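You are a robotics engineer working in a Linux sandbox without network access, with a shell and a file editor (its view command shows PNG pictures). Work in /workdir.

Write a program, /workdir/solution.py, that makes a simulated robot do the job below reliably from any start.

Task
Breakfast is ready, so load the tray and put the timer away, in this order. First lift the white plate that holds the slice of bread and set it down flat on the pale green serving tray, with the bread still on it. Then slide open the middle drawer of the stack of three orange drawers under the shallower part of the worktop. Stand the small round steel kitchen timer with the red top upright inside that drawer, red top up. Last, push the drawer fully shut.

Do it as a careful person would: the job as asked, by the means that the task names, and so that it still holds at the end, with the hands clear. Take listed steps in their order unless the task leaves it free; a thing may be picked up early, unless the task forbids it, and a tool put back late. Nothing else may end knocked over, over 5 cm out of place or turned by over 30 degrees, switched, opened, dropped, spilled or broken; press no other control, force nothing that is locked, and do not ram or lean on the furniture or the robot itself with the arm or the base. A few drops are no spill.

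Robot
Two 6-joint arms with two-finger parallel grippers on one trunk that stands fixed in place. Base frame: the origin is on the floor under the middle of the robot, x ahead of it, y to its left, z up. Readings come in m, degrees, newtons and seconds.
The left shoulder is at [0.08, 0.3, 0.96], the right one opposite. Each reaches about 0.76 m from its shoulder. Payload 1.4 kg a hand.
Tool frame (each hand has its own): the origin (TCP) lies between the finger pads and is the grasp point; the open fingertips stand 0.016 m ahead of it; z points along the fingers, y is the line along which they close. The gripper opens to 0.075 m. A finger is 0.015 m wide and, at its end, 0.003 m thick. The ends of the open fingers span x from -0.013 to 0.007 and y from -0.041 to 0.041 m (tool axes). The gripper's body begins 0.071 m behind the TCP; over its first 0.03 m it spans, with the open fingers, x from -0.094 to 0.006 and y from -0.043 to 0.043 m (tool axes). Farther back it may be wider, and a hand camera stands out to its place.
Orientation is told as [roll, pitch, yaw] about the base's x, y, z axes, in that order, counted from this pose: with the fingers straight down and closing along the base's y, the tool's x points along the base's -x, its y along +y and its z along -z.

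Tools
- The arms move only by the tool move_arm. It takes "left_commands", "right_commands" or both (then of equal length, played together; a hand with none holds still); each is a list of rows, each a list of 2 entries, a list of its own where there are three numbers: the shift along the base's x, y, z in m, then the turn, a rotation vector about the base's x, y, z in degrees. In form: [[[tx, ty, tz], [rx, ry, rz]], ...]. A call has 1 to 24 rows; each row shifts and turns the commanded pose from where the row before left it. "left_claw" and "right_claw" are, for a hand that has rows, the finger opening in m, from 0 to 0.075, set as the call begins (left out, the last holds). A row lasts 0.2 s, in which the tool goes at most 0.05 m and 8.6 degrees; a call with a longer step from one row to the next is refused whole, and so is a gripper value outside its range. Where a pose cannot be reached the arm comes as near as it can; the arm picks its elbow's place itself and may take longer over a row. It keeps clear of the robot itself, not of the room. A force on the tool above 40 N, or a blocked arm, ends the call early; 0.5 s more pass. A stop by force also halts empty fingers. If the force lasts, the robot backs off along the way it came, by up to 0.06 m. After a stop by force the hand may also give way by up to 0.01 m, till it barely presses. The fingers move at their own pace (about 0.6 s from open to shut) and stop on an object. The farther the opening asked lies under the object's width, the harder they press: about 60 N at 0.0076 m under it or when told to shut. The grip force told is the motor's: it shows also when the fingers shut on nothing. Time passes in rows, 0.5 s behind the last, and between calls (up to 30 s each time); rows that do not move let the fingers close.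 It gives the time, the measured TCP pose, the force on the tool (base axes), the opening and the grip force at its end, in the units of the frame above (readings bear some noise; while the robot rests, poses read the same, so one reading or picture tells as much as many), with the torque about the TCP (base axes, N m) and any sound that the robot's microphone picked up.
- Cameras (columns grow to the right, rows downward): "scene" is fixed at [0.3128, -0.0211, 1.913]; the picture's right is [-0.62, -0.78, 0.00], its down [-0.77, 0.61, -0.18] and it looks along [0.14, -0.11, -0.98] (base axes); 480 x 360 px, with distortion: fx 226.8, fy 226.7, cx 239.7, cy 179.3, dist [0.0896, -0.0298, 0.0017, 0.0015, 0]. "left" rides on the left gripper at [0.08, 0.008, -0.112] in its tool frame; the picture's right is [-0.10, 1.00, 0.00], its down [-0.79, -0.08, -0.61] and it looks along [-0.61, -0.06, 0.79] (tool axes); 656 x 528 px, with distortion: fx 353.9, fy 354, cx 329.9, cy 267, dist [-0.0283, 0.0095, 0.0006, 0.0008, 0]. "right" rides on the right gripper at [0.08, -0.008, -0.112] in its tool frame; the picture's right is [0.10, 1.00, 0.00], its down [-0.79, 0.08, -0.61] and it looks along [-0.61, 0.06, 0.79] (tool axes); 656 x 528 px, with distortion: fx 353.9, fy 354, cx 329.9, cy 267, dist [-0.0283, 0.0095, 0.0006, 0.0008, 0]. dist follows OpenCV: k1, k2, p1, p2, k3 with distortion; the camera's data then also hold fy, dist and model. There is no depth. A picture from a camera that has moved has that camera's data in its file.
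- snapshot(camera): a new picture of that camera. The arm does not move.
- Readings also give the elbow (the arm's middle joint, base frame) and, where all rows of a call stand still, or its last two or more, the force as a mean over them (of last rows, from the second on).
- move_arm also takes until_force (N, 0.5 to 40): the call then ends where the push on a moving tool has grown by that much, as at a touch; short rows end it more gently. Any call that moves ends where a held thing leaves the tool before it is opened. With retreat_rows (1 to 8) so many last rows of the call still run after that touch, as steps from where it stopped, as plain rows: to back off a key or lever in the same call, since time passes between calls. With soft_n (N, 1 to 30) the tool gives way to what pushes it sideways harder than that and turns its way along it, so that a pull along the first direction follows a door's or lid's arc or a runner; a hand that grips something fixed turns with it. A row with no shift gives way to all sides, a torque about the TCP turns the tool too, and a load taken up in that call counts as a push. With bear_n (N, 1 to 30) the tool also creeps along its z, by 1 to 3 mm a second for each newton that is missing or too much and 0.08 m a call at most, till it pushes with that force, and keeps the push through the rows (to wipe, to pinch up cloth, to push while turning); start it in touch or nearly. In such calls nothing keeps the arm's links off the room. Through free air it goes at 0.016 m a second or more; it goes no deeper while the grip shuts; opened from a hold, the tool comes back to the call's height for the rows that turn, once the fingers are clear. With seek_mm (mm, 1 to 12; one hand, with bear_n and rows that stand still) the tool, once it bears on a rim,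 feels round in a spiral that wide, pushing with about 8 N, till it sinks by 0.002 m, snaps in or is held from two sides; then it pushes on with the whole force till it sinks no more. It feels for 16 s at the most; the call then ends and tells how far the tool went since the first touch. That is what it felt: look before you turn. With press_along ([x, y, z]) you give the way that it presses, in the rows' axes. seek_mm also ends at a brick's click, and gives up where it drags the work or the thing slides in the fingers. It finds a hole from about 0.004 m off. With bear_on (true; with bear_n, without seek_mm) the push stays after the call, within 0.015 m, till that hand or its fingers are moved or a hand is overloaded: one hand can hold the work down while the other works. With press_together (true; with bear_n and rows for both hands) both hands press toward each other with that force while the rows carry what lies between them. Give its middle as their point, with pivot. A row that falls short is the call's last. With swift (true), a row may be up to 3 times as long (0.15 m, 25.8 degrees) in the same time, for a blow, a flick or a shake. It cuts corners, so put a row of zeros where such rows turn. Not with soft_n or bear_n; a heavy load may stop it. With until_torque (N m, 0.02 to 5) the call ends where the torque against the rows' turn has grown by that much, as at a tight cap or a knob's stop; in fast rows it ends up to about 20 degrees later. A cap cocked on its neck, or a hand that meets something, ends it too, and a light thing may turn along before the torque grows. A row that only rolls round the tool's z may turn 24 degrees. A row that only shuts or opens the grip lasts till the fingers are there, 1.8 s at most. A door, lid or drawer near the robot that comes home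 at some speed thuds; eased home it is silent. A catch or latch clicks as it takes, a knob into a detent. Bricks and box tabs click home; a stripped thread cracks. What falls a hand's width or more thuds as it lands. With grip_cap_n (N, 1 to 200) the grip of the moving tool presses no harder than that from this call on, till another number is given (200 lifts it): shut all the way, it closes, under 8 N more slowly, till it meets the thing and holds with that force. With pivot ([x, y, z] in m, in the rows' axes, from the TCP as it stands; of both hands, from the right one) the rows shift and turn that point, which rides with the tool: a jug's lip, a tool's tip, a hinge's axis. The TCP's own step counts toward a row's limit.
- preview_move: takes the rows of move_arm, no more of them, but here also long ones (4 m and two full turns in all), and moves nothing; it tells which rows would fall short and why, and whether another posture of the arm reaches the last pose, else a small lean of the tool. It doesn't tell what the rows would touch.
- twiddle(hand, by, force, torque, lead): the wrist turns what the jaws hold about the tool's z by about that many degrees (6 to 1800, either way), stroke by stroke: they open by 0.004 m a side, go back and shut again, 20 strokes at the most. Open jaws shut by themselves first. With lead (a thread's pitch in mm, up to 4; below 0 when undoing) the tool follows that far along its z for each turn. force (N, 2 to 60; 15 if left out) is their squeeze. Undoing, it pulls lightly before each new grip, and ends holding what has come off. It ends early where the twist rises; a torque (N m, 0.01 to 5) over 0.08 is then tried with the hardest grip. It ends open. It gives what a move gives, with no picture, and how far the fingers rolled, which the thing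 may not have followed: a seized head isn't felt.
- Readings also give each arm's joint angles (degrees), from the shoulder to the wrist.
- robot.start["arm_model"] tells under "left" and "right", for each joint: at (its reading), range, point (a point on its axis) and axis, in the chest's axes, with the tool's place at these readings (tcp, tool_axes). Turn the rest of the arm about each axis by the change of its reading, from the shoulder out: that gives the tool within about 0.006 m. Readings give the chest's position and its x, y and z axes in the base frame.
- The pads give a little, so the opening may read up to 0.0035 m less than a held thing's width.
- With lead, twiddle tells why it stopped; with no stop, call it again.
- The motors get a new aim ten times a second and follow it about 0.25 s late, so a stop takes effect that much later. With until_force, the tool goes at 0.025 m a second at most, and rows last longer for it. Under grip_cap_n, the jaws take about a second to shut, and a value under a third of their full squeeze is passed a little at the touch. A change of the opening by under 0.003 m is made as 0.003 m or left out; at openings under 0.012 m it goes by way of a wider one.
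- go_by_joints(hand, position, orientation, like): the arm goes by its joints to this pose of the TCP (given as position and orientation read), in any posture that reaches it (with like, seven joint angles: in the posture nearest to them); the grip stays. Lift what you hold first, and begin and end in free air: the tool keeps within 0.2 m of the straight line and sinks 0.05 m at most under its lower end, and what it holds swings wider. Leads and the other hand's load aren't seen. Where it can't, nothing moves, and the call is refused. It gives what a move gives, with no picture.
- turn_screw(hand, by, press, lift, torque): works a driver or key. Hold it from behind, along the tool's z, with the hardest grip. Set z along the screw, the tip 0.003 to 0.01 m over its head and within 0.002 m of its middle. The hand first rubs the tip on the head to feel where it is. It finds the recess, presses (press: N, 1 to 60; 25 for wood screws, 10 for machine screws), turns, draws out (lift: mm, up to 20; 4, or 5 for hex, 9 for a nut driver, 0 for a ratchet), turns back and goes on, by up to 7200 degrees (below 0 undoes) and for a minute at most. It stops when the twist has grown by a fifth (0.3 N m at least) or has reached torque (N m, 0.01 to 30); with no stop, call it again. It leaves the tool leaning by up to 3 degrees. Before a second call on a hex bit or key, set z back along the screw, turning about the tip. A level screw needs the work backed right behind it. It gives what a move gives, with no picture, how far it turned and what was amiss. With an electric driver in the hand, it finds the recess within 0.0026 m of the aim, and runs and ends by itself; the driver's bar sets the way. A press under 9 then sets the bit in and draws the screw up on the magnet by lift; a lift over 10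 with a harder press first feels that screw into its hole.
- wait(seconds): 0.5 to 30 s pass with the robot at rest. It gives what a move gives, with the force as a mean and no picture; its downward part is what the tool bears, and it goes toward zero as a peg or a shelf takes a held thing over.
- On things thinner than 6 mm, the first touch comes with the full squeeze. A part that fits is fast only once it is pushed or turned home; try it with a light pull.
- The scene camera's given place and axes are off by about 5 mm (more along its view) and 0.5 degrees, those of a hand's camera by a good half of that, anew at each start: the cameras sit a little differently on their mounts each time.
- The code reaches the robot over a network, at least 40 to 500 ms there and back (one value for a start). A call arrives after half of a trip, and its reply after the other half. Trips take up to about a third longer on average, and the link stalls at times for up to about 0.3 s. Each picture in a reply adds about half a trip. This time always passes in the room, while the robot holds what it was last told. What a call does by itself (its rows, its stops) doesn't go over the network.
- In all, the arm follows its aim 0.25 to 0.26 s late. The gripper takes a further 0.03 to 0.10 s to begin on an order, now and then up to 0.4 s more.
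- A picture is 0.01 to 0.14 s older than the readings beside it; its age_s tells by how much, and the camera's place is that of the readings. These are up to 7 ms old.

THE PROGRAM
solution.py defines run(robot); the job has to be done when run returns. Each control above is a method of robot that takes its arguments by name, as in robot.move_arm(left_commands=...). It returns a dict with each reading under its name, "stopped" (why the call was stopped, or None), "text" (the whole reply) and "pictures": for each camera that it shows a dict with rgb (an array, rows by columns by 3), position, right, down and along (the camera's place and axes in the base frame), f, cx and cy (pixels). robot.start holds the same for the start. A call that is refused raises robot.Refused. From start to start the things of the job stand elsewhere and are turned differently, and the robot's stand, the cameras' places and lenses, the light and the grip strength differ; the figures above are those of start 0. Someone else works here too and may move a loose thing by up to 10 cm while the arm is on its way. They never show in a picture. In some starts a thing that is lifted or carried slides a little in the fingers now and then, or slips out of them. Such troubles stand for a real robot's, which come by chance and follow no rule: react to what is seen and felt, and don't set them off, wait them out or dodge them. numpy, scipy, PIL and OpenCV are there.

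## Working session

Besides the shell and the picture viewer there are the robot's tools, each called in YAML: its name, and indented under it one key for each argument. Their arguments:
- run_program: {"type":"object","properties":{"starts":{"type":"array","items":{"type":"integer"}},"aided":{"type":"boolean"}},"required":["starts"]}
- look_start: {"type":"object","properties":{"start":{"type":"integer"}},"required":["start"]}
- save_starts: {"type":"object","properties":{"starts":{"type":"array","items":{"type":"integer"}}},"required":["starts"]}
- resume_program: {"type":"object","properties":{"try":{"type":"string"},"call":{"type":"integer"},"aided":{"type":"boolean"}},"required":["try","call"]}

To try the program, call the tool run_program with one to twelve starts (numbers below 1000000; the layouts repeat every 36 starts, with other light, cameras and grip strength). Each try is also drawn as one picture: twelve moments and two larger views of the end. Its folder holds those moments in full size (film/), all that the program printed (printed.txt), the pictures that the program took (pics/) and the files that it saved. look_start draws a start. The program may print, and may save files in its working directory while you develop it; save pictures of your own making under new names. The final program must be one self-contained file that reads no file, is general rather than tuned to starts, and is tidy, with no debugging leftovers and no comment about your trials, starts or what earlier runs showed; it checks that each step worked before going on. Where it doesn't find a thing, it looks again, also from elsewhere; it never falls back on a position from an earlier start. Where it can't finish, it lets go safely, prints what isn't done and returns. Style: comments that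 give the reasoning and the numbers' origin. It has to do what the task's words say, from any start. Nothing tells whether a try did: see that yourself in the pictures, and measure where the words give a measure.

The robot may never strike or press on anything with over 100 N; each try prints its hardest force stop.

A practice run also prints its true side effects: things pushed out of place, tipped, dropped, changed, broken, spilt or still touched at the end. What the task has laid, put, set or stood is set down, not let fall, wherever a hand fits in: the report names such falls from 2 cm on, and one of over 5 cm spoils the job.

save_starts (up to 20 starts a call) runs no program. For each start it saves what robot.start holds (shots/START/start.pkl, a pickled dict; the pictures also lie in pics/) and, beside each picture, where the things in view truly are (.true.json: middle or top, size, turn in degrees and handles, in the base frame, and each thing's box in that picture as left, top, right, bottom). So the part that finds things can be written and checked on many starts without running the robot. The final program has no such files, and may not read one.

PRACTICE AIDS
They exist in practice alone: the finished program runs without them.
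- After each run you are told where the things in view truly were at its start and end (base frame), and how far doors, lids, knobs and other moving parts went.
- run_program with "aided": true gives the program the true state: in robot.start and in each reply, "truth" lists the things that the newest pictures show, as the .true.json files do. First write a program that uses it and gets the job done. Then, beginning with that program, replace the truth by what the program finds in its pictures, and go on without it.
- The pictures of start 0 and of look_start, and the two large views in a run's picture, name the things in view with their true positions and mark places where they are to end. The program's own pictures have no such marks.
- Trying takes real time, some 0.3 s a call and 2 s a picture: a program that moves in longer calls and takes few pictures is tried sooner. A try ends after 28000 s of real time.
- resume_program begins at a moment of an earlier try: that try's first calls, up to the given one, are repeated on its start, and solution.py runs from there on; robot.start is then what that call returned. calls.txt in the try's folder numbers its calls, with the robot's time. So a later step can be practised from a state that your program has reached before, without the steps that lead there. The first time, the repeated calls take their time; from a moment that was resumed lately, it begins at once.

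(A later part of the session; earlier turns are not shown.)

```bash
cd /workdir/dev; cat p0_head.py p1_arm.py
```

```text
"""Set the plate on the tray, open the middle drawer, stand the timer in it and shut it again.

The scene camera gives the places to about 1 cm. The hand cameras refine the plate and the timer
relative to the fingers, and the drawer is found by touch.
"""
import collections
import functools
import itertools

import cv2
import numpy as np
from scipy.spatial.transform import Rotation

X, Y, UP = np.eye(3)

# The furniture, measured in the pictures and by touch. The kitchen frame lies on the floor under
# the outer corner of the worktop's step, with x into the cabinets and y to the left.
WORKTOP, SLAB = 0.914, 0.038            # height and thickness of the stone
STEP = 0.152                            # the shallower part's edge
FRONT, MIDDLE = 0.174, 0.249            # face and middle of the drawer stack
PANEL, PANEL_TOP = 0.021, 0.680         # the middle drawer's front: thickness and top edge
GAP = 0.022                             # the slit above it, its only handle
DRAWER_FLOOR = 0.452                    # with the towel that lies in it
DRAWER_HALF, DRAWER_BACK = 0.184, 0.49  # inside: half the width, and the back wall behind the face

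# The things, measured in the pictures.
PLATE_RADIUS, PLATE_TOP = 0.1, 0.934
RIM_SLOPE, PLATE_WEIGHT = 21, 4.1       # degrees; N, from the arm's sag under it
TRAY_HALF, TRAY_TOP, TRAY_FLOOR = (0.2, 0.154), 0.933, 0.917
TIMER_RADIUS, TIMER_HEIGHT = 0.031, 0.064
CAP_HEIGHT = 0.058                      # the middle of the red top, above the foot
TIMER_WEIGHT = 1.0


class Unfinished(Exception):
    """A step cannot be completed."""


# ---------------------------------------------------------------- the arms

# Link lengths and joint ranges as robot.start["arm_model"] gives them. The joints here are
# base yaw, shoulder, elbow, wrist pitch, wrist yaw and roll, in degrees.
UPPER_ARM, FOREARM, ELBOW_BEND, WRIST, HAND, TCP_OFFSET = 0.264, 0.2523, 13.75, 0.074, 0.1662, 0.0442
# The elbow is kept 10 degrees from straight: beyond, it can snap through to its other side.
LOWEST = np.array([-140, -88, 24, -88, -88, -118])
HIGHEST = np.array([140, 118, 175, 88, 88, 118])
SIDE = {'left': 1, 'right': -1}
FINGERS_DOWN = np.diag([-1.0, 1.0, -1.0])
TIP = 0.016                                             # fingertips ahead of the TCP
# Measured from how far each joint rests from its command: after moves either way, and pressing.
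FRICTION = np.array([0.3, 0.7, 0.5, 0.6, 0.4, 0.35])    # degrees
STIFFNESS = np.array([80, 80, 80, 10, 10, 10])          # N m / rad


def rotation(vector):
    return Rotation.from_rotvec(vector, degrees=True).as_matrix()


def turn(yaw):
    c, s = np.cos(np.radians(yaw)), np.sin(np.radians(yaw))
    return np.array([[c, -s, 0], [s, c, 0], [0, 0, 1]])


def cross(a, b):
    """For two single vectors; the planners call it too often for numpy's."""
    return np.array([a[1] * b[2] - a[2] * b[1], a[2] * b[0] - a[0] * b[2], a[0] * b[1] - a[1] * b[0]])


def bearing(vector):
    return np.degrees(np.arctan2(vector[1], vector[0]))


def attitude(heading, tilt, spin):
    """Tool axes: fingers raised by tilt from straight down toward the heading, spun about themselves.
    At spin 0 they close level with the camera below; at +90 the camera is on their right."""
    return turn(heading) @ rotation(-tilt * Y) @ turn(spin) @ FINGERS_DOWN


def shoulder(hand):
    return np.array([0.06, 0.3 * SIDE[hand], 0.96])


def forward(hand, q):
    """TCP, tool axes and the places of shoulder, elbow and both wrist joints."""
    yaw, upper, elbow, pitch, sway, roll = np.radians(q)
    out = np.array([np.cos(yaw), np.sin(yaw), 0])

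    def along(angle):
        return np.sin(angle) * out + np.cos(angle) * UP

    slope = upper + elbow + pitch
    joints = np.cumsum([shoulder(hand) + 0.02 * out, UPPER_ARM * along(upper),
                        FOREARM * along(upper + elbow - np.radians(ELBOW_BEND)), WRIST * along(slope)], 0)
    z = np.cos(sway) * along(slope) + np.sin(sway) * cross(UP, out)
    x = along(slope + np.pi / 2)
    x = np.cos(roll) * x + np.sin(roll) * cross(z, x)
    return joints[-1] + HAND * z + TCP_OFFSET * x, np.column_stack([x, cross(z, x), z]), joints


def inverse(hand, position, axes):
    """Joints for a pose, elbow up. Out of reach gives an elbow below its range."""
    x, _, z = axes.T
    wrist = position - HAND * z - TCP_OFFSET * x - shoulder(hand)
    yaw = np.arctan2(wrist[1], wrist[0])
    out = np.array([np.cos(yaw), np.sin(yaw), 0])
    slope = (np.arctan2(z @ out, z[2]) + np.pi / 4) % (2 * np.pi) - np.pi / 4
    r, h = wrist @ out - 0.02 - WRIST * np.sin(slope), wrist[2] - WRIST * np.cos(slope)
    bend = np.arccos(np.clip((r * r + h * h - UPPER_ARM ** 2 - FOREARM ** 2) / (2 * UPPER_ARM * FOREARM), -1, 1))
    upper = np.arctan2(r, h) - np.arctan2(FOREARM * np.sin(bend), UPPER_ARM + FOREARM * np.cos(bend))
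    elbow = bend + np.radians(ELBOW_BEND)
    level = np.cos(slope) * out - np.sin(slope) * UP
    return np.degrees([yaw, upper, elbow, slope - upper - elbow, np.arcsin(np.clip(z @ cross(UP, out), -1, 1)),
                       np.arctan2(x @ cross(z, level), x @ level)])


def joint_margin(q):
    return min((q - LOWEST).min(), (HIGHEST - q).min())


def within_range(q):
    """Shoulder and wrist make up for a stretch that is cut short, so the hand stays on its line."""
    return np.clip(q + max(0, LOWEST[2] - q[2]) * np.array([0, -0.5, 1, -0.5, 0, 0]), LOWEST, HIGHEST)


def deflection(hand, q, force, point):
    """How far the commands must lead the joints to exert a force at a point of the tool frame."""
    def place(joints):
        position, axes, _ = forward(hand, joints)
        return position + axes @ point
    levers = np.array([place(q + 0.01 * d) - place(q) for d in np.eye(6)]) / np.radians(0.01)
    return np.degrees(levers @ force / STIFFNESS)


class Arm:
    """One soft arm. Commands lead each joint by its friction and by the sag seen in the last free move."""

    def __init__(self, robot, hand):
        self.robot, self.hand = robot, hand
        self.read(robot.start)
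        self.command = self.q
        self.sag = np.zeros(6)
        self.lead = np.zeros(6)         # the part of the command that exerts a wanted force

    def read(self, reply):
        self.position = np.array(reply[self.hand + '_position'])
        self.axes = Rotation.from_euler('xyz', reply[self.hand + '_orientation'], degrees=True).as_matrix() @ FINGERS_DOWN
        self.q = inverse(self.hand, self.position, self.axes)
        self.inverted = reply[self.hand + '_joint angles'][3] < ELBOW_BEND
        self.force = np.array(reply[self.hand + '_wrist_force'])
        self.width = reply[self.hand + '_width']
        self.squeeze = reply[self.hand + '_grasp_force']
        self.stopped = reply.get('stopped')

    def holds(self):
        return self.squeeze > 10 and self.width > 0.002

    def point(self, offset):
        return self.position + self.axes @ offset

    def jump(self, q):
        """A move by joints: the only one that sets the command to a known pose."""
        position, axes, _ = forward(self.hand, q)
        angles = Rotation.from_matrix(axes @ FINGERS_DOWN).as_euler('xyz', degrees=True)
        # The robot counts mirrored for the two arms, and has a seventh, fixed joint.
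        side = SIDE[self.hand]
        like = np.array([-side * q[0], q[1], 0, q[2], q[3], 90 + side * q[4], -side * q[5]])
        self.read(self.robot.go_by_joints(hand=self.hand, position=position.tolist(), orientation=angles.tolist(),
                                          like=like.tolist()))
        self.command = self.q if self.stopped else q
        self.sag, self.lead = np.zeros(6), np.zeros(6)

    def line(self, position, axes, step):
        """Joints along the straight way to a pose, starting and ending gently."""
        swing = Rotation.from_matrix(axes @ self.axes.T).as_rotvec(degrees=True)
        length = max(np.linalg.norm(position - self.position), np.linalg.norm(swing) * 0.005)
        return [inverse(self.hand, self.position + t * (position - self.position), rotation(t * swing) @ self.axes)
                for t in ease(length / step)]

    def arc(self, q, step):
        """Joints along the straight way in joint space; a degree counts as 8 mm."""
        return [self.q + t * (q - self.q) for t in ease(np.abs(q - self.q).max() * 0.008 / step)]

    def aims(self, path, force=(0, 0, 0), at=(0, 0, TIP)):
        """For each row of a path of joints: the command, its share that exerts the force (one for
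        all rows, or one for each) at a tool point, and the side of each joint's friction band."""
        before = self.q
        grind = np.clip((self.command - self.q - self.sag - self.lead) / FRICTION, -1, 1)
        rest = self.command - self.q - FRICTION * grind - self.sag
        for i, (q, push) in enumerate(zip(path, np.broadcast_to(force, (len(path), 3)))):
            grind = np.clip(grind + (q - before) / 0.05, -1, 1)
            lead = deflection(self.hand, q, push, at)
            fade = max(0, 1 - (i + 1) / min(len(path), 4))
            yield within_range(q + self.sag + FRICTION * grind + fade * rest + (1 - fade) * lead), lead, grind
            before = q

    def follow(self, path, free=True, claw=None, **load):
        """Plays a path of joints. False if the robot stopped it."""
        if self.inverted:
            self.jump(within_range(self.q))
        start = self.q
        commands, leads, grinds = zip(*self.aims(path, **load))
        self.lead, grind = leads[-1], grinds[-1]
        if not self.send(commands, claw):
            return False
        if free:
            # A joint that moved to the end rests at the edge of its friction band; one that
            # did not follow lies inside the band, which therefore reaches at least that far.
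            driven = (np.abs(grind) > 0.99) & ((np.abs(self.q - start) > 0.1) | ((path[-1] - self.q) * grind > 0))
            seen = self.command - self.q - self.lead - FRICTION * grind
            self.sag = np.clip(np.where(driven, seen, self.sag), -4, 4)
        return True

    def send(self, commands, claw=None):
        options = {} if claw is None else {self.hand + '_claw': claw}
        poses = [forward(self.hand, self.command)[:2]]
        rows = []
        for q in commands:
            position, axes, _ = forward(self.hand, q)
            shift = position - poses[-1][0]
            swing = Rotation.from_matrix(axes @ poses[-1][1].T).as_rotvec(degrees=True)
            # A row may be 0.05 m and 8.6 degrees long.
            parts = int(max(np.linalg.norm(shift) / 0.048, np.linalg.norm(swing) / 8.4)) + 1
            for _ in range(parts):
                rows.append([(shift / parts).tolist(), (swing / parts).tolist()])
                poses.append((poses[-1][0] + shift / parts, rotation(swing / parts) @ poses[-1][1]))
        for first in range(0, len(rows), 24):
            reply = self.robot.move_arm(**{self.hand + '_commands': rows[first:first + 24]}, **options)
            self.read(reply)
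            lag(self, poses[min(first + 24, len(rows))], commands[-1])  #D
            # After a stop, or a row that fell short, the robot goes on from where the arm is.
            if self.stopped or 'out of reach' in reply['text']:
                self.command, self.lead = self.q, np.zeros(6)
                return False
        self.command = commands[-1]
        return True

    def go(self, position, axes=None, step=0.03, **options):
        return self.follow(self.line(position, self.axes if axes is None else axes, step), **options)

    def settle(self, position, axes, within=0.002, step=0.03, **options):
        """A free move, corrected from the readings till the TCP rests at the pose."""
        for _ in range(4):
            if not self.go(position, axes, step, **options):
                return False
            if np.linalg.norm(position - self.position) < within:
                break
        return True

    def feel(self, direction, reach, firm=1, **load):
        """Advances in steps of 3 mm. True at a touch: where the arm is soft, the tool stands 5 mm
        behind its command; where it is stiff (up to 5 N a mm), the push has grown by 8 N, twice what
        friction varies by. Both limits are multiplied by firm."""
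        start = self.position
        travels = np.arange(0.003, reach, 0.003)
        path = [inverse(self.hand, start + travel * direction, self.axes) for travel in travels]
        made, pushes = [0, 0], []
        for travel, (command, self.lead, _) in zip(travels, list(self.aims(path, **load))):
            if not self.send([command]):
                return True
            made.append((self.position - start) @ direction)
            pushes.append(-self.force @ direction)
            log('      feel', travel, made[-1], self.position, self.force)  #D
            stands = travel - made[-1] > 0.005 * firm and made[-1] - made[-3] < 0.003
            if stands or len(pushes) > 2 and pushes[-1] > np.median(pushes[:-1]) + 8 * firm:
                return True
        return False

    def grip(self, width):
        """Moves the fingers with the arm's command unchanged."""
        self.send([self.command] * 3, width)


def ease(rows):
    """Shares of the way after each row, slow at both ends, none longer than 1 / rows."""
    n = int(rows) + 3
    speed = np.minimum(np.minimum(np.arange(1, n + 1), np.arange(n, 0, -1)), 3)
    return np.cumsum(speed) / speed.sum()
```

```bash
cd /workdir/dev; cat p2_see.py p3_plan.py
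```

```text
# ---------------------------------------------------------------- seeing

def project(pic, points):
    """Pixel columns and rows of base-frame points (OpenCV lens model)."""
    c = (points - np.array(pic['position'])) @ np.array([pic['right'], pic['down'], pic['along']]).T
    x, y = c[..., 0] / c[..., 2], c[..., 1] / c[..., 2]
    k1, k2, p1, p2, k3 = pic.get('dist', np.zeros(5))
    r = x * x + y * y
    gain = 1 + r * (k1 + r * (k2 + r * k3))
    u = pic['f'] * (x * gain + 2 * p1 * x * y + p2 * (r + 2 * x * x)) + pic['cx']
    v = pic.get('fy', pic['f']) * (y * gain + p1 * (r + 2 * y * y) + 2 * p2 * x * y) + pic['cy']
    # Far outside the field of view the lens polynomial folds back into the picture.
    seen = (r < 2.2) & (c[..., 2] > 0)
    return np.where(seen, u, -9), np.where(seen, v, -9)


def sample(pic, layer, points):
    """A layer of the picture at base-frame points (rows x columns x 3); NaN out of view."""
    u, v = project(pic, points)
    return cv2.remap(layer, u.astype(np.float32), v.astype(np.float32), cv2.INTER_LINEAR,
                     borderValue=float('nan'))


def log_colours(pic):
    """Logarithms of red, green and blue: their differences do not depend on light or colour cast."""
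    return cv2.split(np.log(cv2.GaussianBlur(pic['rgb'].astype(np.float32), (0, 0), 0.8) + 12))


def placed(poses, points):
    """A shape's points at each of the poses (x, y, yaw)."""
    c, s = np.cos(np.radians(poses[:, 2:])), np.sin(np.radians(poses[:, 2:]))
    x, y, z = points.T
    return np.stack([poses[:, :1] + c * x - s * y, poses[:, 1:2] + s * x + c * y, z + 0 * c], -1)


def contrast(pic, layer, outer, inner, cap):
    """How much higher the layer is at the inner points than at the outer ones, as a share of cap.
    Capping each pair lets a long faint outline win over a short strong one, and an arm that hides
    a part costs only that part."""
    return np.nan_to_num(np.clip((sample(pic, layer, inner) - sample(pic, layer, outer)) / cap, -1, 1))


def fit(score, centre, span, step):
    """The pose with the highest score, and that score: a grid first, then ever closer trials round
    the best 25. The score is told how far from an outline to sample, which shrinks with them."""
    step = np.array(step, float)
    axes = [c + s * np.arange(-round(w / s), round(w / s) + 1) if s else [c] for c, w, s in zip(centre, span, step)]
    poses = np.stack(np.meshgrid(*axes), -1).reshape(-1, len(step))
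    random = np.random.default_rng(0)
    for scale in (1, 0.7, 0.5, 0.35, 0.25, 0.15, 0.1):
        reach = step[0] * max(scale, 0.35)
        scores = np.concatenate([score(part, reach) for part in np.array_split(poses, len(poses) // 4000 + 1)])
        best = poses[np.argsort(-scores)[:25]]
        trials = np.repeat(best, 40, 0)
        poses = np.vstack([best, trials + 0.4 * scale * step * random.normal(size=trials.shape)])
    return best[0], scores.max()


def strip(start, end, z, n):
    """n points along a level line, and the unit normal on its right."""
    a, b = np.array([*start, z]), np.array([*end, z])
    return np.linspace(a, b, n), np.tile(np.cross(b - a, UP) / np.linalg.norm(b - a), (n, 1))


def ring(radius, z, n=40):
    a = np.linspace(0, 2 * np.pi, n, endpoint=False)
    return np.column_stack([radius * np.cos(a), radius * np.sin(a), np.full(n, z)])


def find_worktop(pic):
    """Pose of the outer corner of the worktop's step. The stone is far bluer than the orange wood
    and the tan floor that show beyond its edge."""
    red, _, blue = log_colours(pic)
    blue[redness(pic) > 0.2] = np.nan      # the timer may stand at the edge

    def score(poses, reach):
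        # A camera beyond an edge sees the slab's side face too, so the outline is the lower edge.
        eye = turn(-poses[0, 2]) @ (pic['position'] - np.append(poses[0, :2], 0))
        lower = np.array([eye[0] < STEP, eye[1] > 0, eye[0] < 0]) & (reach < 0.012)
        z = WORKTOP - SLAB * lower
        edges = [strip((STEP, 0.45), (STEP, 0.01), z[0], 18), strip((STEP - 0.01, 0), (0.01, 0), z[1], 7),
                 strip((0, -0.01), (0, -0.55), z[2], 22)]
        line, out = (np.vstack(part) for part in zip(*edges))
        sides = placed(poses, line + reach * out), placed(poses, line - reach * out)
        return (contrast(pic, blue, *sides, 0.25) + contrast(pic, blue - red, *sides, 0.1)).mean(1) / 2

    return fit(score, (0.45, 0, 0), (0.25, 0.6, 60), (0.015, 0.015, 3))


def find_plate(pic, centre, span, top=PLATE_TOP):
    """The white disc is bluer than its shadow and what it stands on, and bluer than the bread."""
    red, _, blue = log_colours(pic)

    def score(poses, reach):
        rim = [placed(poses, ring(PLATE_RADIUS + side * max(reach, 0.005), top)) for side in (1, -1)]
        bread = [placed(poses, ring(radius, top)) for radius in (0.033, PLATE_RADIUS - 0.018)]
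        return (contrast(pic, blue, *rim, 0.2) + contrast(pic, blue - red, *rim, 0.1)
                + contrast(pic, blue - red, *bread, 0.15)).mean(1) / 3

    pose, quality = fit(score, (*centre[:2], 0), (span, span, 0), (0.01, 0.01, 0))
    return pose[:2], quality


def has_bread(pic, plate):
    """Whether a third of the plate's middle is browner than the china round it (by about 0.25 in logs)."""
    red, _, blue = log_colours(pic)
    middle, china = (sample(pic, red - blue, np.append(plate, 0) + [ring(r, PLATE_TOP) for r in radii])
                     for radii in ((0.02, 0.04, 0.06), (0.085,)))
    return np.nanpercentile(middle, 67) - np.nanpercentile(china, 25) > 0.1


def find_rim(pic, centre, span):
    """The plate's rim in a hand camera's slanting view: its centre and upward normal. The normal
    shows how the hand is truly turned. The plate is pinker than the stone and the shadow round it,
    and its near edge, seen 3 mm under the top, is lighter than that shadow."""
    red, green, blue = log_colours(pic)
    pink = cv2.GaussianBlur(red + blue - 2 * green, (0, 0), 1.5)
    rim = ring(PLATE_RADIUS, 0, 72)
    near = np.clip(rim @ turn(bearing(pic['position'] - centre)) @ X / PLATE_RADIUS - 0.4, 0, 0.3) / 0.3
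    rim[:, 2] = -0.003 * near

    def score(poses, reach):
        u, v = project(pic, poses[:, None, :3] + rim + (poses[:, 3:] @ rim[:, :2].T)[..., None] * UP)
        du, dv = (np.roll(w, -1, 1) - np.roll(w, 1, 1) for w in (u, v))
        across = reach / np.maximum(np.hypot(du, dv), 1e-6)

        def rise(layer, cap, scale):
            """Sampled across the outline in the picture, where a metre of reach is scale pixels."""
            inner, outer = (cv2.remap(layer, np.float32(u + side * across * dv), np.float32(v - side * across * du),
                                      cv2.INTER_LINEAR, borderValue=float('nan')) for side in (scale, -scale))
            return np.nan_to_num(np.clip((inner - outer) / cap, -1, 1))
        light = near * rise(green, 0.35, 700) + (1 - near) * 0.6 * np.abs(rise(green, 0.06, 500))
        return (0.65 * rise(pink, 0.035, 1000) + 0.35 * light).mean(1)

    pose, quality = fit(score, (*centre, 0, 0), (span, span, span, 0.08, 0.08), (0.009, 0.009, 0.004, 0.04, 0.04))
    normal = np.append(-pose[3:], 1)
    return pose[:3], normal / np.linalg.norm(normal), quality


def find_tray(pic, stone, centre, span):
    """The tray is less blue than the stone (by 0.11 in logs). Floor, wood and bread are so too, but
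    redder than the stone; the green cloth by the sink is darker (by 0.2 to 0.4)."""
    layers = log_colours(pic)
    red, green, blue = (layer - np.nanmedian(sample(pic, layer, stone[None])) for layer in layers)
    pale_green = np.clip((green - blue) / 0.08, 0, 1) * (green - red > -0.015) * (green > -0.25)
    a, b = TRAY_HALF
    edges = [strip((a, 0.04 - b), (a, b - 0.04), TRAY_TOP, 8), strip((a - 0.04, b), (0.04 - a, b), TRAY_TOP, 12),
             strip((-a, b - 0.04), (-a, 0.04 - b), TRAY_TOP, 8), strip((0.04 - a, -b), (a - 0.04, -b), TRAY_TOP, 12)]
    line, out = (np.vstack(part) for part in zip(*edges))

    def score(poses, reach):
        return contrast(pic, pale_green, placed(poses, line + reach * out), placed(poses, line - reach * out), 1).mean(1)

    return fit(score, (*centre[:2], 0), (span, span, 90), (0.016, 0.016, 5))


def redness(pic):
    """High on the timer's top. Orange wood has as much red, but far more green than blue."""
    red, green, blue = log_colours(pic)
    return red - green - np.abs(green - blue)


def find_timer(pic, centre, span):
    """The foot of a timer that stands upright at the centre's height, from its red disc."""
    layer = redness(pic)

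    def score(poses, _):
        sides = [placed(poses, ring(TIMER_RADIUS + d, centre[2] + CAP_HEIGHT, 16)) for d in (0.01, -0.012)]
        return contrast(pic, layer, *sides, 1.5).mean(1)

    pose, quality = fit(score, (*centre[:2], 0), (span, span, 0), (0.008, 0.008, 0))
    return np.append(pose[:2], centre[2]), quality


def edge_field(pic):
    """Each pixel's edge direction as a vector at twice its angle, so that it doesn't matter which
    side is lighter. Its length nears 1 on any edge that stands out from the cameras' grain."""
    logs = cv2.merge(log_colours(pic))
    dx, dy = (cv2.Sobel(logs, -1, *order, scale=1 / 8) for order in ((1, 0), (0, 1)))
    xx, yy, xy = (cv2.GaussianBlur(product.sum(2), (0, 0), 0.8) for product in (dx * dx, dy * dy, dx * dy))
    return np.dstack([yy - xx, -2 * xy]) / (xx + yy + 0.012 ** 2)[..., None]


def bow(radius, z, first=-162, last=162):
    a = np.radians(np.linspace(first, last, 10))
    return np.column_stack([radius * np.cos(a), radius * np.sin(a), np.full(10, z)])


# The timer's edges about its middle, z along its axis and x toward the camera, each with the range
# of the camera direction's z in which it shows.
TIMER_EDGES = [(bow(0.0285, -0.032, -80, 80), -2, 0.4), (bow(0.029, -0.032, 80, 280), -2, -0.2),    # underside
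               (bow(0.031, -0.029, -80, 80), -2, 1),                                                # its chamfer
               (bow(0.031, 0.004, -75, 75), -1, 1),                                                 # ring under the dial
               (bow(0.0303, 0.02, -80, 80), -0.97, 2), (bow(0.029, 0.027, 80, 280), 0.2, 2),        # red cap
               *((np.linspace((0.005, y, -0.03), (0.005, y, 0.02), 10), -1, 1) for y in (0.0303, -0.0303))]
# Points on the rounded cap, and their outward normals times their areas (the whole top has 1).
CAP_POINTS = np.vstack([bow(0.03, 0.022), bow(0.028, 0.027), bow(0.023, 0.0305), bow(0.013, 0.032)])
CAP_FACETS = np.vstack([bow(0.028, 0.005), bow(0.026, 0.02), bow(0.014, 0.029), bow(0, 0.042)])


def fit_timer(pic, middle, span, leans=(0, 90, 180)):
    """The timer in a hand camera, upright, on its side or on its head: its middle, its axis, and a
    score that is over 0.8 for it and under 0.7 for the drawer and its checked towel. The steel
    mirrors what is round it, so only its edges count, and the red where the cap should be."""
    eye = np.array(pic['position'])
    field, red = edge_field(pic), np.clip((redness(pic) - 0.25) / 0.15, -1, 1)
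    pixels = pic['f'] / np.linalg.norm(middle - eye)
    blurred = functools.cache(lambda reach: cv2.GaussianBlur(field, (0, 0), 0.3 * reach * pixels))
    lines, lowest, highest = (np.array(part) for part in zip(*TIMER_EDGES))

    def axis_of(yaw, lean):
        yaw, lean = np.radians(yaw), np.radians(lean)
        return np.sin(lean) * (np.cos(yaw) * X + np.sin(yaw) * Y) + np.cos(lean) * UP

    def score(poses, reach, lean):
        places, axis = poses[:, :3], axis_of(poses[:, 3:], lean)
        distance = np.linalg.norm(eye - places, axis=1)
        across = np.cross(axis, eye - places)
        across /= np.linalg.norm(across, axis=1, keepdims=True)
        frame = np.stack([np.cross(across, axis), across, axis], 1)
        view = np.einsum('nij,nj->ni', frame, (eye - places) / distance[:, None])
        u, v = project(pic, places[:, None, None] + lines @ frame[:, None])
        du, dv = np.diff(u), np.diff(v)
        halfway = (np.float32(w[..., 1:] - dw / 2).reshape(len(poses), -1) for w, dw in ((u, du), (v, dv)))
        seen = cv2.remap(blurred(reach), *halfway, cv2.INTER_LINEAR).reshape(*du.shape, 2)
        length = np.hypot(du, dv) + 1e-6
        # A piece of edge counts by its length, and a little against the pose where there is none.
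        along = (seen[..., 0] * (du * du - dv * dv) + seen[..., 1] * 2 * du * dv) / length - 0.15 * length
        shows = np.clip((view[:, 2:] - lowest) * 8, 0, 1) * np.clip((highest - view[:, 2:]) * 8, 0, 1)
        edges = ((along * (length < 60)).sum(2) * shows).sum(1) * distance / (2 * np.pi * TIMER_RADIUS * pic['f'])
        area = np.maximum(view @ CAP_FACETS.T, 0)
        reds = np.nan_to_num(sample(pic, red, places[:, None] + CAP_POINTS @ frame))
        return edges + (reds * area).sum(1) / np.sqrt(area.sum(1) + 0.02)

    fits = [(*fit(functools.partial(score, lean=lean), (*middle, 0), (*span, 180), (0.008,) * 3 + (15 * (lean == 90),)),
             lean) for lean in leans]
    pose, quality, lean = max(fits, key=lambda found: found[1])
    return pose[:3], axis_of(pose[3], lean), quality
# ---------------------------------------------------------------- keeping clear

# Balls (x, y, z, radius in the tool frame) round the gripper's body, the wrist motor and the camera.
HAND_BALLS = np.array([[x, y, -0.092, 0.028] for x in (-0.018, -0.07) for y in (-0.02, 0.02)]
                      + [[-0.044, 0, -0.13, 0.036], [0.08, 0, -0.122, 0.024], [0.03, 0, -0.125, 0.012]])


def box(origin, yaw, low, high):
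    """A box between two corners given in a frame at origin, turned by yaw."""
    low, high = np.array(low), np.array(high)
    return np.append(origin[:2], 0) + turn(yaw) @ (low + high) / 2, turn(yaw), (high - low) / 2


# The robot's shoulder plate, its column and the camera's mast, as the scene camera shows them.
TRUNK = [box((0, 0), 0, (-0.06, -0.42, 0.86), (0.18, 0.42, 0.89)),
         box((0, 0), 0, (-0.05, -0.07, 0), (0.12, 0.07, 0.86)),
         box((0, 0), 0, (-0.05, -0.03, 0.89), (0.01, 0.03, 2))]


def clearance(hand, q, boxes, width=0.075, tips=False):
    """Least distance from the arm to the boxes. Fingertips are left out where they are meant to touch."""
    position, axes, (top, elbow, pitch, sway) = forward(hand, q)
    fingers = [[-0.012, side * (width / 2 + 0.012), -0.052, 0.02] for side in (1, -1)]
    if tips:
        fingers += [[0, side * width / 2, 0, 0.02] for side in (1, 0, -1)]
    balls = np.vstack([HAND_BALLS, fingers])
    centres = np.vstack([position + balls[:, :3] @ axes.T, [sway, (top + 3 * elbow) / 4], np.linspace(elbow, pitch, 6)])
    radii = np.r_[balls[:, 3], 0.04, 0.04, 0.05, [0.04] * 5]
    middles, sides, halves = (np.array(part) for part in zip(*boxes))
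    outside = np.abs((centres - middles[:, None]) @ sides) - halves[:, None]
    return (np.linalg.norm(np.maximum(outside, 0), axis=2) + np.minimum(outside.max(2), 0) - radii).min()


def room(hand, poses, boxes, width=0.075):
    """How much room the tightest of the poses has, in m; a degree left in a joint counts as 3 mm.
    More than 0.04 m is no better, and an arm nearly stretched is hard to steer."""
    least = 0.04
    for pose in poses:
        q = inverse(hand, *pose)
        short = np.linalg.norm(forward(hand, q)[0] - pose[0])
        least = min(least, 0.003 * joint_margin(within_range(q) if q[2] < LOWEST[2] else q), 0.002 * (q[2] - 26) - short)
        if least < -0.06:
            break
        least = min(least, clearance(hand, q, boxes, width))
    return least
```

```bash
cd /workdir/dev; sed -n 1,400p p4_job.py
```

```text
# ---------------------------------------------------------------- the job

OPEN = 0.075
RIM_OPENING = 0.03      # lets the upper finger pass over the rim while the lower one skims the stone
RIM_DEPTH = 0.025       # a grip this deep holds the plate level and stays clear of the bread
GRIP_TO_PLATE = PLATE_RADIUS - RIM_DEPTH + TIP * np.cos(np.radians(RIM_SLOPE))
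# Radius, height and side step of the two looks at the rim; the step brings all of it into view.
RIM_VIEWS = (0.14, 0.065, 0.04), (0.125, 0.025, 0.035)
DRAWER_DRAG = 4.5       # N, from how far it bends the wrist: 9 mm a newton at the fingertip
# The finger enters the slit within a band of 12 mm, and the readings' height is up to 4 cm off.
SLIT_TRIES = 0.01 * np.array([0, 1, -1, 2, -2, 3, -3, 4, 0.5, -0.5, 1.5, -1.5, 2.5, -2.5, 3.5])
HALFWAY = 0.14          # out by this much or less, the drawer leaves room for a hand before it
HOOK_TILT = 62          # the steepest finger that reaches the back of the slit
TIMER_GRIP = 0.022      # above the foot: on the steel body, below the dial, the tips off the ground
TO_MIDDLE = TIMER_HEIGHT / 2 * UP       # about the same however the timer lies
TIMER_LOAD = dict(force=TIMER_WEIGHT * UP, at=(0, 0, 0))
TIMER_LIFT = 0.03 * UP
ABOVE_DRAWER = PANEL_TOP + 0.08
TOO_FAR = -0.045        # the room of a grip that falls 2 cm short, which the long pads still make

# The room left at both ends, the arm, its hand's axes at both, and where the timer is to stand.
Plan = collections.namedtuple('Plan', 'taking putting arm axes put_axes spot')


def on_worktop(foot):
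    return foot[2] > (WORKTOP + DRAWER_FLOOR) / 2


def parked(hand, yaw=80):
    """Folded, high and turned outward, the arm hides nothing of the worktop."""
    return np.array([yaw * SIDE[hand], -25, 125, 45, 0, 0.0])


class Job:
    def __init__(self, robot):
        self.robot = robot
        self.arms = {hand: Arm(robot, hand) for hand in SIDE}
        self.corner = self.heading = None       # the kitchen frame
        self.tray = None                        # its middle and yaw
        self.timer, self.axis = None, UP        # the ground under its middle, and the way its top points
        self.taken = None                       # the pose in which the timer was gripped
        self.opening = 0.0                      # how far the drawer is out
        self.face, self.top = FRONT, PANEL_TOP  # its shut front as the hand's readings have it

    # ------------------------------------------------------------ places and ways

    def at(self, x, y, z):
        """Kitchen frame to base frame."""
        return self.corner + turn(self.heading) @ (x, y, z)

    def local(self, point):
        return turn(-self.heading) @ (point - self.corner)

    def furniture(self):
        """The robot's trunk and the cabinets, which are hollow behind the open drawer."""
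        hollow = DRAWER_BACK - self.opening if self.opening > HALFWAY + 0.05 else 0
        parts = [((0, -2, WORKTOP - SLAB), (1, 0, WORKTOP)), ((0.02, -2, 0), (1, -0.01, WORKTOP)),
                 ((STEP, 0, WORKTOP - SLAB), (1, 2, WORKTOP)), ((FRONT, 0, PANEL_TOP + GAP), (1, 2, WORKTOP)),
                 ((FRONT, 0, 0), (1, MIDDLE - DRAWER_HALF, WORKTOP)), ((FRONT, MIDDLE + DRAWER_HALF, 0), (1, 2, WORKTOP)),
                 ((FRONT + hollow, 0, 0), (1, 2, WORKTOP)),
                 ((0.45, -2, 0), (1, 2, 2))]    # kettle, tap and wall cabinets
        return TRUNK + [box(self.corner, self.heading, *part) for part in parts]

    def drawer(self, wall=0.027):
        """Front and sides of the drawer as far as it is out. Walls made thicker outward keep a
        plan from straddling them."""
        x, right, left = FRONT - self.opening + 0.027, MIDDLE - DRAWER_HALF, MIDDLE + DRAWER_HALF
        parts = [((x - wall, right - wall, 0.39), (x, left + wall, PANEL_TOP)),
                 ((x, right - wall, 0.39), (FRONT, right, 0.66)), ((x, left, 0.39), (FRONT, left + wall, 0.66))]
        return [box(self.corner, self.heading, *part) for part in parts]

    def things(self):
        a, b = TRAY_HALF
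        boxes = [box(self.tray[:2], self.tray[2], (-a, -b, WORKTOP), (a, b, TRAY_TOP))]
        if self.timer is not None and on_worktop(self.timer):
            boxes.append(box(self.timer, self.heading, (-0.03, -0.03, WORKTOP), (0.03, 0.03, WORKTOP + TIMER_HEIGHT)))
        return boxes

    def travel(self, arm, goal, step=0.045, **options):
        """Moves the arm to a set of joint angles, by way of another one if that is safer. Ends
        early where a held thing slips out."""
        boxes = self.furniture() + self.drawer() + self.things()

        def tightest(a, b):
            return min(clearance(arm.hand, q, boxes, tips=True) for q in np.linspace(a, b, 14))

        needed = min(0.05, tightest(arm.q, arm.q), tightest(goal, goal)) - 0.005
        random = np.random.default_rng(0)
        detours = np.clip((arm.q + goal) / 2 + random.normal(size=(300, 6)) * (30, 35, 30, 30, 15, 15),
                          LOWEST + 10, HIGHEST - 10)
        for via in [goal, *sorted(detours, key=lambda q: np.linalg.norm(q - arm.q) + np.linalg.norm(q - goal))]:
            if tightest(arm.q, via) >= needed and tightest(via, goal) >= needed:
                break
        else:
            raise Unfinished('no free way for the %s arm' % arm.hand)
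        log('travel', arm.hand, goal.round(), 'direct' if via is goal else via.round())  #D
        loaded = arm.holds()
        for q in ([] if via is goal else [via]) + [goal]:
            if not arm.follow(arm.arc(q, step), **options):
                if loaded and not arm.holds():
                    return
                raise Unfinished('the %s arm met something on its way' % arm.hand)

    @staticmethod
    def is_parked(arm):
        return np.abs(arm.q - parked(arm.hand)).max() < 5

    def park(self, arm):
        if not self.is_parked(arm):
            self.travel(arm, parked(arm.hand))
            arm.jump(parked(arm.hand))

    @staticmethod
    def way_out(arm):
        """Out of the drawer: back along the fingers till they are 10 cm over its floor, then up."""
        back = arm.position - np.clip(DRAWER_FLOOR + 0.11 - arm.position[2], 0, 0.08) / 0.8 * arm.axes[:, 2]
        return back, np.append(back[:2], ABOVE_DRAWER)

    def back_off(self, arm):
        """Draws the fingers back along themselves and lifts the hand; then parks it."""
        if arm.position[2] > WORKTOP - 0.05:
            arm.go(arm.position - 0.04 * arm.axes[:, 2], step=0.012, free=False)
            arm.go(arm.position + max(0, WORKTOP + 0.14 - arm.position[2]) * UP)
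        elif arm.position[2] < PANEL_TOP and self.local(arm.position)[0] > FRONT - self.opening + PANEL + 0.02:
            axes = arm.axes
            for point in self.way_out(arm):
                arm.go(point, axes, step=0.015, free=False)
        self.park(arm)

    def give_up(self):
        """Clears the hands. The plate rests between calls; a held timer goes back to where it stood."""
        for arm in self.arms.values():
            if arm.holds() and arm.width > TIMER_RADIUS:
                position, axes = self.taken
                for point in (arm.position, position):
                    arm.go(np.append(point[:2], position[2] + 0.04), axes, free=False, **TIMER_LOAD)
                self.set_down(arm)
            elif arm.holds():
                arm.grip(arm.width + 0.01)
            if self.tray is not None and not self.is_parked(arm):
                self.back_off(arm)

    # ------------------------------------------------------------ looking

    def look(self, camera):
        return self.robot.snapshot(camera=camera)['pictures'][camera]

    def views(self):
        """The scene camera twice, then each hand's camera across the worktop from high up."""
        yield self.look('scene')
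        yield self.look('scene')
        for arm in self.arms.values():
            for yaw in (30, 0, -30):
                arm.jump(parked(arm.hand, yaw) + (0, 20, -30, 25, 0, 0))
                yield self.look(arm.hand)
            arm.jump(parked(arm.hand))

    def locate(self, name, finder, enough):
        """Looks till the finder's outline is at least that complete."""
        for pic in self.views():
            found, quality = finder(pic)
            log('locate', name, found, round(quality, 2))  #D
            if quality >= enough:
                for arm in self.arms.values():
                    if not self.is_parked(arm):
                        arm.jump(parked(arm.hand))
                return found
        raise Unfinished('the %s was not found' % name)

    def see_tray(self, pic):
        stone = np.array([self.at(x, y, WORKTOP) for x in np.linspace(0.17, 0.45, 8) for y in np.linspace(-0.25, 0.25, 8)])
        pose, quality = find_tray(pic, stone, self.at(0.22, -0.45, 0), 0.3)
        pose[2] = self.heading + (pose[2] - self.heading + 90) % 180 - 90
        return pose, quality

    def see_plate(self, pic):
        return find_plate(pic, self.at(0.22, -0.25, 0), 0.5)

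    def see_timer(self, pic):
        """The foot of the upright timer, on the worktop or in the open drawer."""
        foot, quality = find_timer(pic, self.at(0.2, -0.1, WORKTOP), 0.5)
        x, y, _ = self.local(foot)
        sightings = [(foot, quality if x > (STEP if y > 0.01 else 0) - 0.01 else 0)]
        if self.opening:
            sightings.append(find_timer(pic, self.at(FRONT - self.opening / 2, MIDDLE, DRAWER_FLOOR), 0.17))
        return max(sightings, key=lambda sighting: sighting[1])

    def survey(self):
        # Straight up is free wherever the hands start; from there they pass over all that is near.
        for arm in self.arms.values():
            arm.go(arm.position + 0.16 * UP, attitude(0, 25, 0))
            arm.jump(parked(arm.hand))
        pose = self.locate('worktop', find_worktop, 0.6)
        self.corner, self.heading = np.append(pose[:2], 0), pose[2]

    # ------------------------------------------------------------ the plate

    def load_tray(self):
        for _ in range(5):
            plate = self.locate('plate', self.see_plate, 0.55)
            self.tray = self.locate('tray', self.see_tray, 0.35)
            self.timer = self.locate('timer', self.see_timer, 0.4)
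            # Flat on the tray's floor, the plate's rim stays within the tray's rim.
            offset = turn(-self.tray[2])[:2, :2] @ (plate - self.tray[:2])
            log('plate in tray', offset)  #D
            if np.all(np.abs(offset) < np.array(TRAY_HALF) - PLATE_RADIUS):
                if not has_bread(self.look('scene'), plate):
                    raise Unfinished('the bread is not on the plate')
                return
            arm, heading, spin = self.plan_plate(plate)
            grasp = self.take_plate(arm, plate, heading, spin)
            if grasp is not None:
                self.deliver_plate(arm, heading, spin, *grasp)
            self.back_off(arm)
        raise Unfinished('the plate did not get onto the tray')

    @staticmethod
    def rim_pose(centre, heading, spin, radius=PLATE_RADIUS - RIM_DEPTH, height=-0.0155, aside=0.0):
        """The pose that has the lower fingertip at that radius, that height from the rim's top and
        that far toward the camera's side."""
        axes = attitude(heading, 90 - RIM_SLOPE - 2, spin)
        tip = np.array([-aside, np.sign(spin) * (RIM_OPENING / 2 + 0.003), TIP])
        return centre - radius * turn(heading) @ X + height * UP - axes @ tip, axes

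    def tray_spot(self):
        """A little beyond the tray's middle, so that the low gripper body comes down inside its rim."""
        return np.append(self.tray[:2], PLATE_TOP) + 0.035 * turn(self.tray[2]) @ X

    def tray_heading(self, heading):
        """Toward the tray's length, as far as that goes without turning the bread much."""
        return heading + np.clip(self.tray[2] - heading, -18, 18)

    def plan_plate(self, plate):
        centre = np.append(plate, PLATE_TOP)
        boxes = TRUNK + self.things()

        def worth(choice):
            hand, heading, spin = choice
            low = [self.rim_pose(centre, heading, spin, *place) for place in ((0.075,), (0.12,), RIM_VIEWS[-1])]
            carried = [self.rim_pose(centre + t * (self.tray_spot() - centre) + 0.06 * UP,
                                     heading + t * (self.tray_heading(heading) - heading), spin) for t in (0, 0.3, 1)]
            return (min(room(hand, low, boxes, RIM_OPENING), room(hand, carried, TRUNK + self.things()[1:], 0))
                    - 0.0002 * abs(heading - self.tray[2]))

        hand, heading, spin = best = max(itertools.product(SIDE, self.heading + np.arange(-90, 61, 5), (90, -90)), key=worth)
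        log('plan plate', best, worth(best))  #D
        if worth(best) < -0.02:
            raise Unfinished("the plate's rim is out of reach")
        return self.arms[hand], heading, spin

    def take_plate(self, arm, plate, heading, spin):
        """Pinches the rim. Gives the hand's turn error and the scene camera's place error, or None."""
        seen = np.append(plate, PLATE_TOP)
        self.travel(arm, inverse(arm.hand, *self.rim_pose(seen, heading, spin, 0.17, 0.12)), claw=RIM_OPENING)
        centre, twist = seen, np.eye(3)
        # The readings were seen up to 33 mm off, mostly in height.
        for view, span in zip(RIM_VIEWS, (0.036, 0.012)):
            position, axes = self.rim_pose(centre, heading, spin, *view)
            arm.go(position, twist @ axes)
            found, normal, quality = find_rim(self.look(arm.hand), arm.position + twist @ (centre - arm.position), span)
            log('rim', found, normal, round(quality, 2), true='side plate')  #D
            if quality < 0.35 or self.disturbed(plate):
                return None
            # The plate lies level, so a tilt in the picture is the error of the hand's reading.
            twist = rotation(np.degrees(np.cross(UP, normal)))
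            centre = arm.position + twist.T @ (found - arm.position)
            log('   centre', centre)  #D
        position, axes = self.rim_pose(centre, heading, spin, 0.118, 0.005)
        arm.go(position, twist @ axes)
        arm.settle(self.rim_pose(centre, heading, spin, 0.118)[0], twist @ axes, step=0.01)
        position, axes = self.rim_pose(centre, heading, spin)
        arm.go(position, twist @ axes, step=0.01, free=False)
        log('in', (arm.position - position) * 1000, true='side plate')  #D
        arm.grip(0.0)
        log('grip', arm.width, arm.position, true='side plate')  #D
        # The rim reads 4 mm thick well inside the pads, and about 1 mm when only its edge is caught.
        if not 0.0034 < arm.width < 0.01:
            arm.grip(RIM_OPENING)
            return None
        return axes.T @ twist @ axes, centre - seen

    def disturbed(self, plate):
        """Whether the plate or the timer beside it is now plainly somewhere else."""
        pic = self.look('scene')
        sightings = (*self.see_plate(pic), plate, 0.55), (*self.see_timer(pic), self.timer, 0.4)
        log('   scene', sightings)  #D
        return any(quality > enough and np.linalg.norm(now - before) > 0.02 for now, quality, before, enough in sightings)

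    def deliver_plate(self, arm, heading, spin, twist, error):
        """Carries the plate to the tray and lets go. It is set down after each way, and only then is
        the tray looked at again, in case it was moved meanwhile."""
        for _ in range(4):
            tray, quality = self.see_tray(self.look('scene'))
            log('   tray', tray, round(quality, 2))  #D
            if quality > 0.4 and np.linalg.norm(tray[:2] - self.tray[:2]) > 0.02:
                self.tray = tray
            start = arm.position + GRIP_TO_PLATE * turn(heading) @ X
            start[2] = PLATE_TOP + error[2]
            way = self.tray_spot() + error - start
            if np.linalg.norm(way) < 0.025:
                break
            self.hop(arm, start, way, heading, self.tray_heading(heading), spin, twist)
            log('hop', arm.width, arm.position, true='side plate')  #D
            if not arm.holds():
                return
            heading = self.tray_heading(heading)
            # Commanded to where it rests, the hand neither bears the plate nor presses on it.
            for _ in range(2):
                arm.go(arm.position - 0.002 * UP, attitude(heading, 90 - RIM_SLOPE - 1.5, spin) @ twist, free=False)
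                log('down', arm.width, arm.position, true='side plate')  #D
        arm.grip(0.014)
        log('open', arm.width, arm.position, true='side plate')  #D

    @staticmethod
    def hop(arm, start, way, heading, final_heading, spin, twist):
        """Lifts, carries and sets down in one call. Bearing the plate takes a lead of 6 to 8 cm, and
        an arm that comes to rest that far from its command is stopped as blocked."""
        rows = np.arange(1, 23)
        shares = np.r_[np.zeros(5), ease(10), np.ones(4)]
        # 4 cm up clears the tray's 19 mm rim by more than the lead is ever wrong.
        lifts = np.interp(rows, (2, 6, 17, 20, 22), (0, 0.04, 0.04, 0.012, TRAY_FLOOR - WORKTOP))
        path = []
        for share, lift in zip(shares, lifts):
            toward = heading + share * (final_heading - heading)
            position = start + share * way - GRIP_TO_PLATE * turn(toward) @ X + (lift - 0.004) * UP
            path.append(inverse(arm.hand, position, attitude(toward, 90 - RIM_SLOPE, spin) @ twist))
        arm.follow(path, free=False, force=np.outer(np.interp(rows, (20, 22), (1, 0.5)), PLATE_WEIGHT * UP),
                   at=attitude(0, 90 - RIM_SLOPE, spin).T @ (GRIP_TO_PLATE * X))
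        if arm.stopped and arm.holds():
            arm.jump(arm.q)     # the arm sank after the stop, so its command has to be set anew

    # ------------------------------------------------------------ the drawer

    def hook_tip(self):
        """The open hand's upper fingertip, in the tool frame."""
        return np.array([0, -np.sign(self.hook[2]) * OPEN / 2, TIP])

    def hook_pose(self, x, z, tilt):
        """The pose that has that fingertip at kitchen x and z."""
        _, y, spin = self.hook
        axes = attitude(self.heading, tilt, spin)
        return self.at(x, y, z) - axes @ self.hook_tip(), axes

    def fingertip(self, arm):
        """Kitchen place of that fingertip."""
        return self.local(arm.point(self.hook_tip()))

    def plan_drawer(self):
        """Chooses the hand and the place on the front, then how far it can pull and with what tilt."""
        boxes = self.furniture()

        def worth(hook):
            self.hook = hook
            poses = [self.hook_pose(FRONT - out, z, tilt)
                     for out, z, tilt in ((0.04, 0.69, HOOK_TILT), (0.0, 0.66, HOOK_TILT), (0.03, 0.68, 34), (0.04, 0.66, 25), (0.12, 0.655, 15))]
            return room(hook[0], poses, boxes) - 0.02 * abs(hook[1] - MIDDLE) - 0.001 * (hook[2] == 90)

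        self.hook = max(itertools.product(SIDE, MIDDLE + np.arange(-0.12, 0.13, 0.04), (90, -90)), key=worth)
        log('plan drawer', self.hook, worth(self.hook))  #D
        if worth(self.hook) > 0:
            for out, tilt in itertools.product((0.37, 0.35, 0.33, 0.31, 0.29), (20, 10, 0, -10)):
                if room(self.hook[0], [self.hook_pose(FRONT + PANEL - out - shy, z, tilt)
                                       for shy, z in ((0, 0.655), (0, 0.74))], boxes) > 0.025:
                    self.pull, self.pull_tilt = out, tilt
                    log('pull', out, tilt)  #D
                    return
        raise Unfinished('the drawer is out of reach')

    def touch_front(self, arm, expected, z=PANEL_TOP - 0.03):
        """Feels for a drawer's face, which pushes it home if it is ajar; gives its kitchen x."""
        arm.settle(*self.hook_pose(expected - 0.03, z, HOOK_TILT), within=0.004)
        if not arm.feel(turn(self.heading) @ X, 0.075):
            raise Unfinished("the drawer's front is not where it was seen")
        x = self.fingertip(arm)[0]
        log('front', self.fingertip(arm), robot_force(arm), true='drawers')  #D
        arm.go(*self.hook_pose(x - 0.015, z, HOOK_TILT), free=False)
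        return x

    def open_drawer(self):
        self.plan_drawer()
        arm = self.arms[self.hook[0]]
        self.travel(arm, inverse(arm.hand, *self.hook_pose(FRONT - 0.07, PANEL_TOP, HOOK_TILT)), claw=OPEN)
        self.face = front = self.touch_front(arm, FRONT)
        self.top = PANEL_TOP + 0.01     # the links sag, so the readings mostly run high
        for _ in range(5):
            top = self.top
            if not any(self.pry(arm, front, top + rise) for rise in SLIT_TRIES):
                break
            if self.draw_out(arm):
                return
            # The finger slipped off somewhere: sweep the drawer to where it can be felt for.
            self.push_halfway(arm)
            self.push_in(arm)
            front = self.touch_front(arm, self.face - 0.03)
        raise Unfinished('the finger got no hold on the drawer')

    def pry(self, arm, front, top):
        """Slides a finger into the slit and steepens it. Its back bears on the drawer above and
        keeps that shut, while its tip drags the front out by a centimetre. That makes room for
        a second stroke, in which the tip goes down behind the front."""
```

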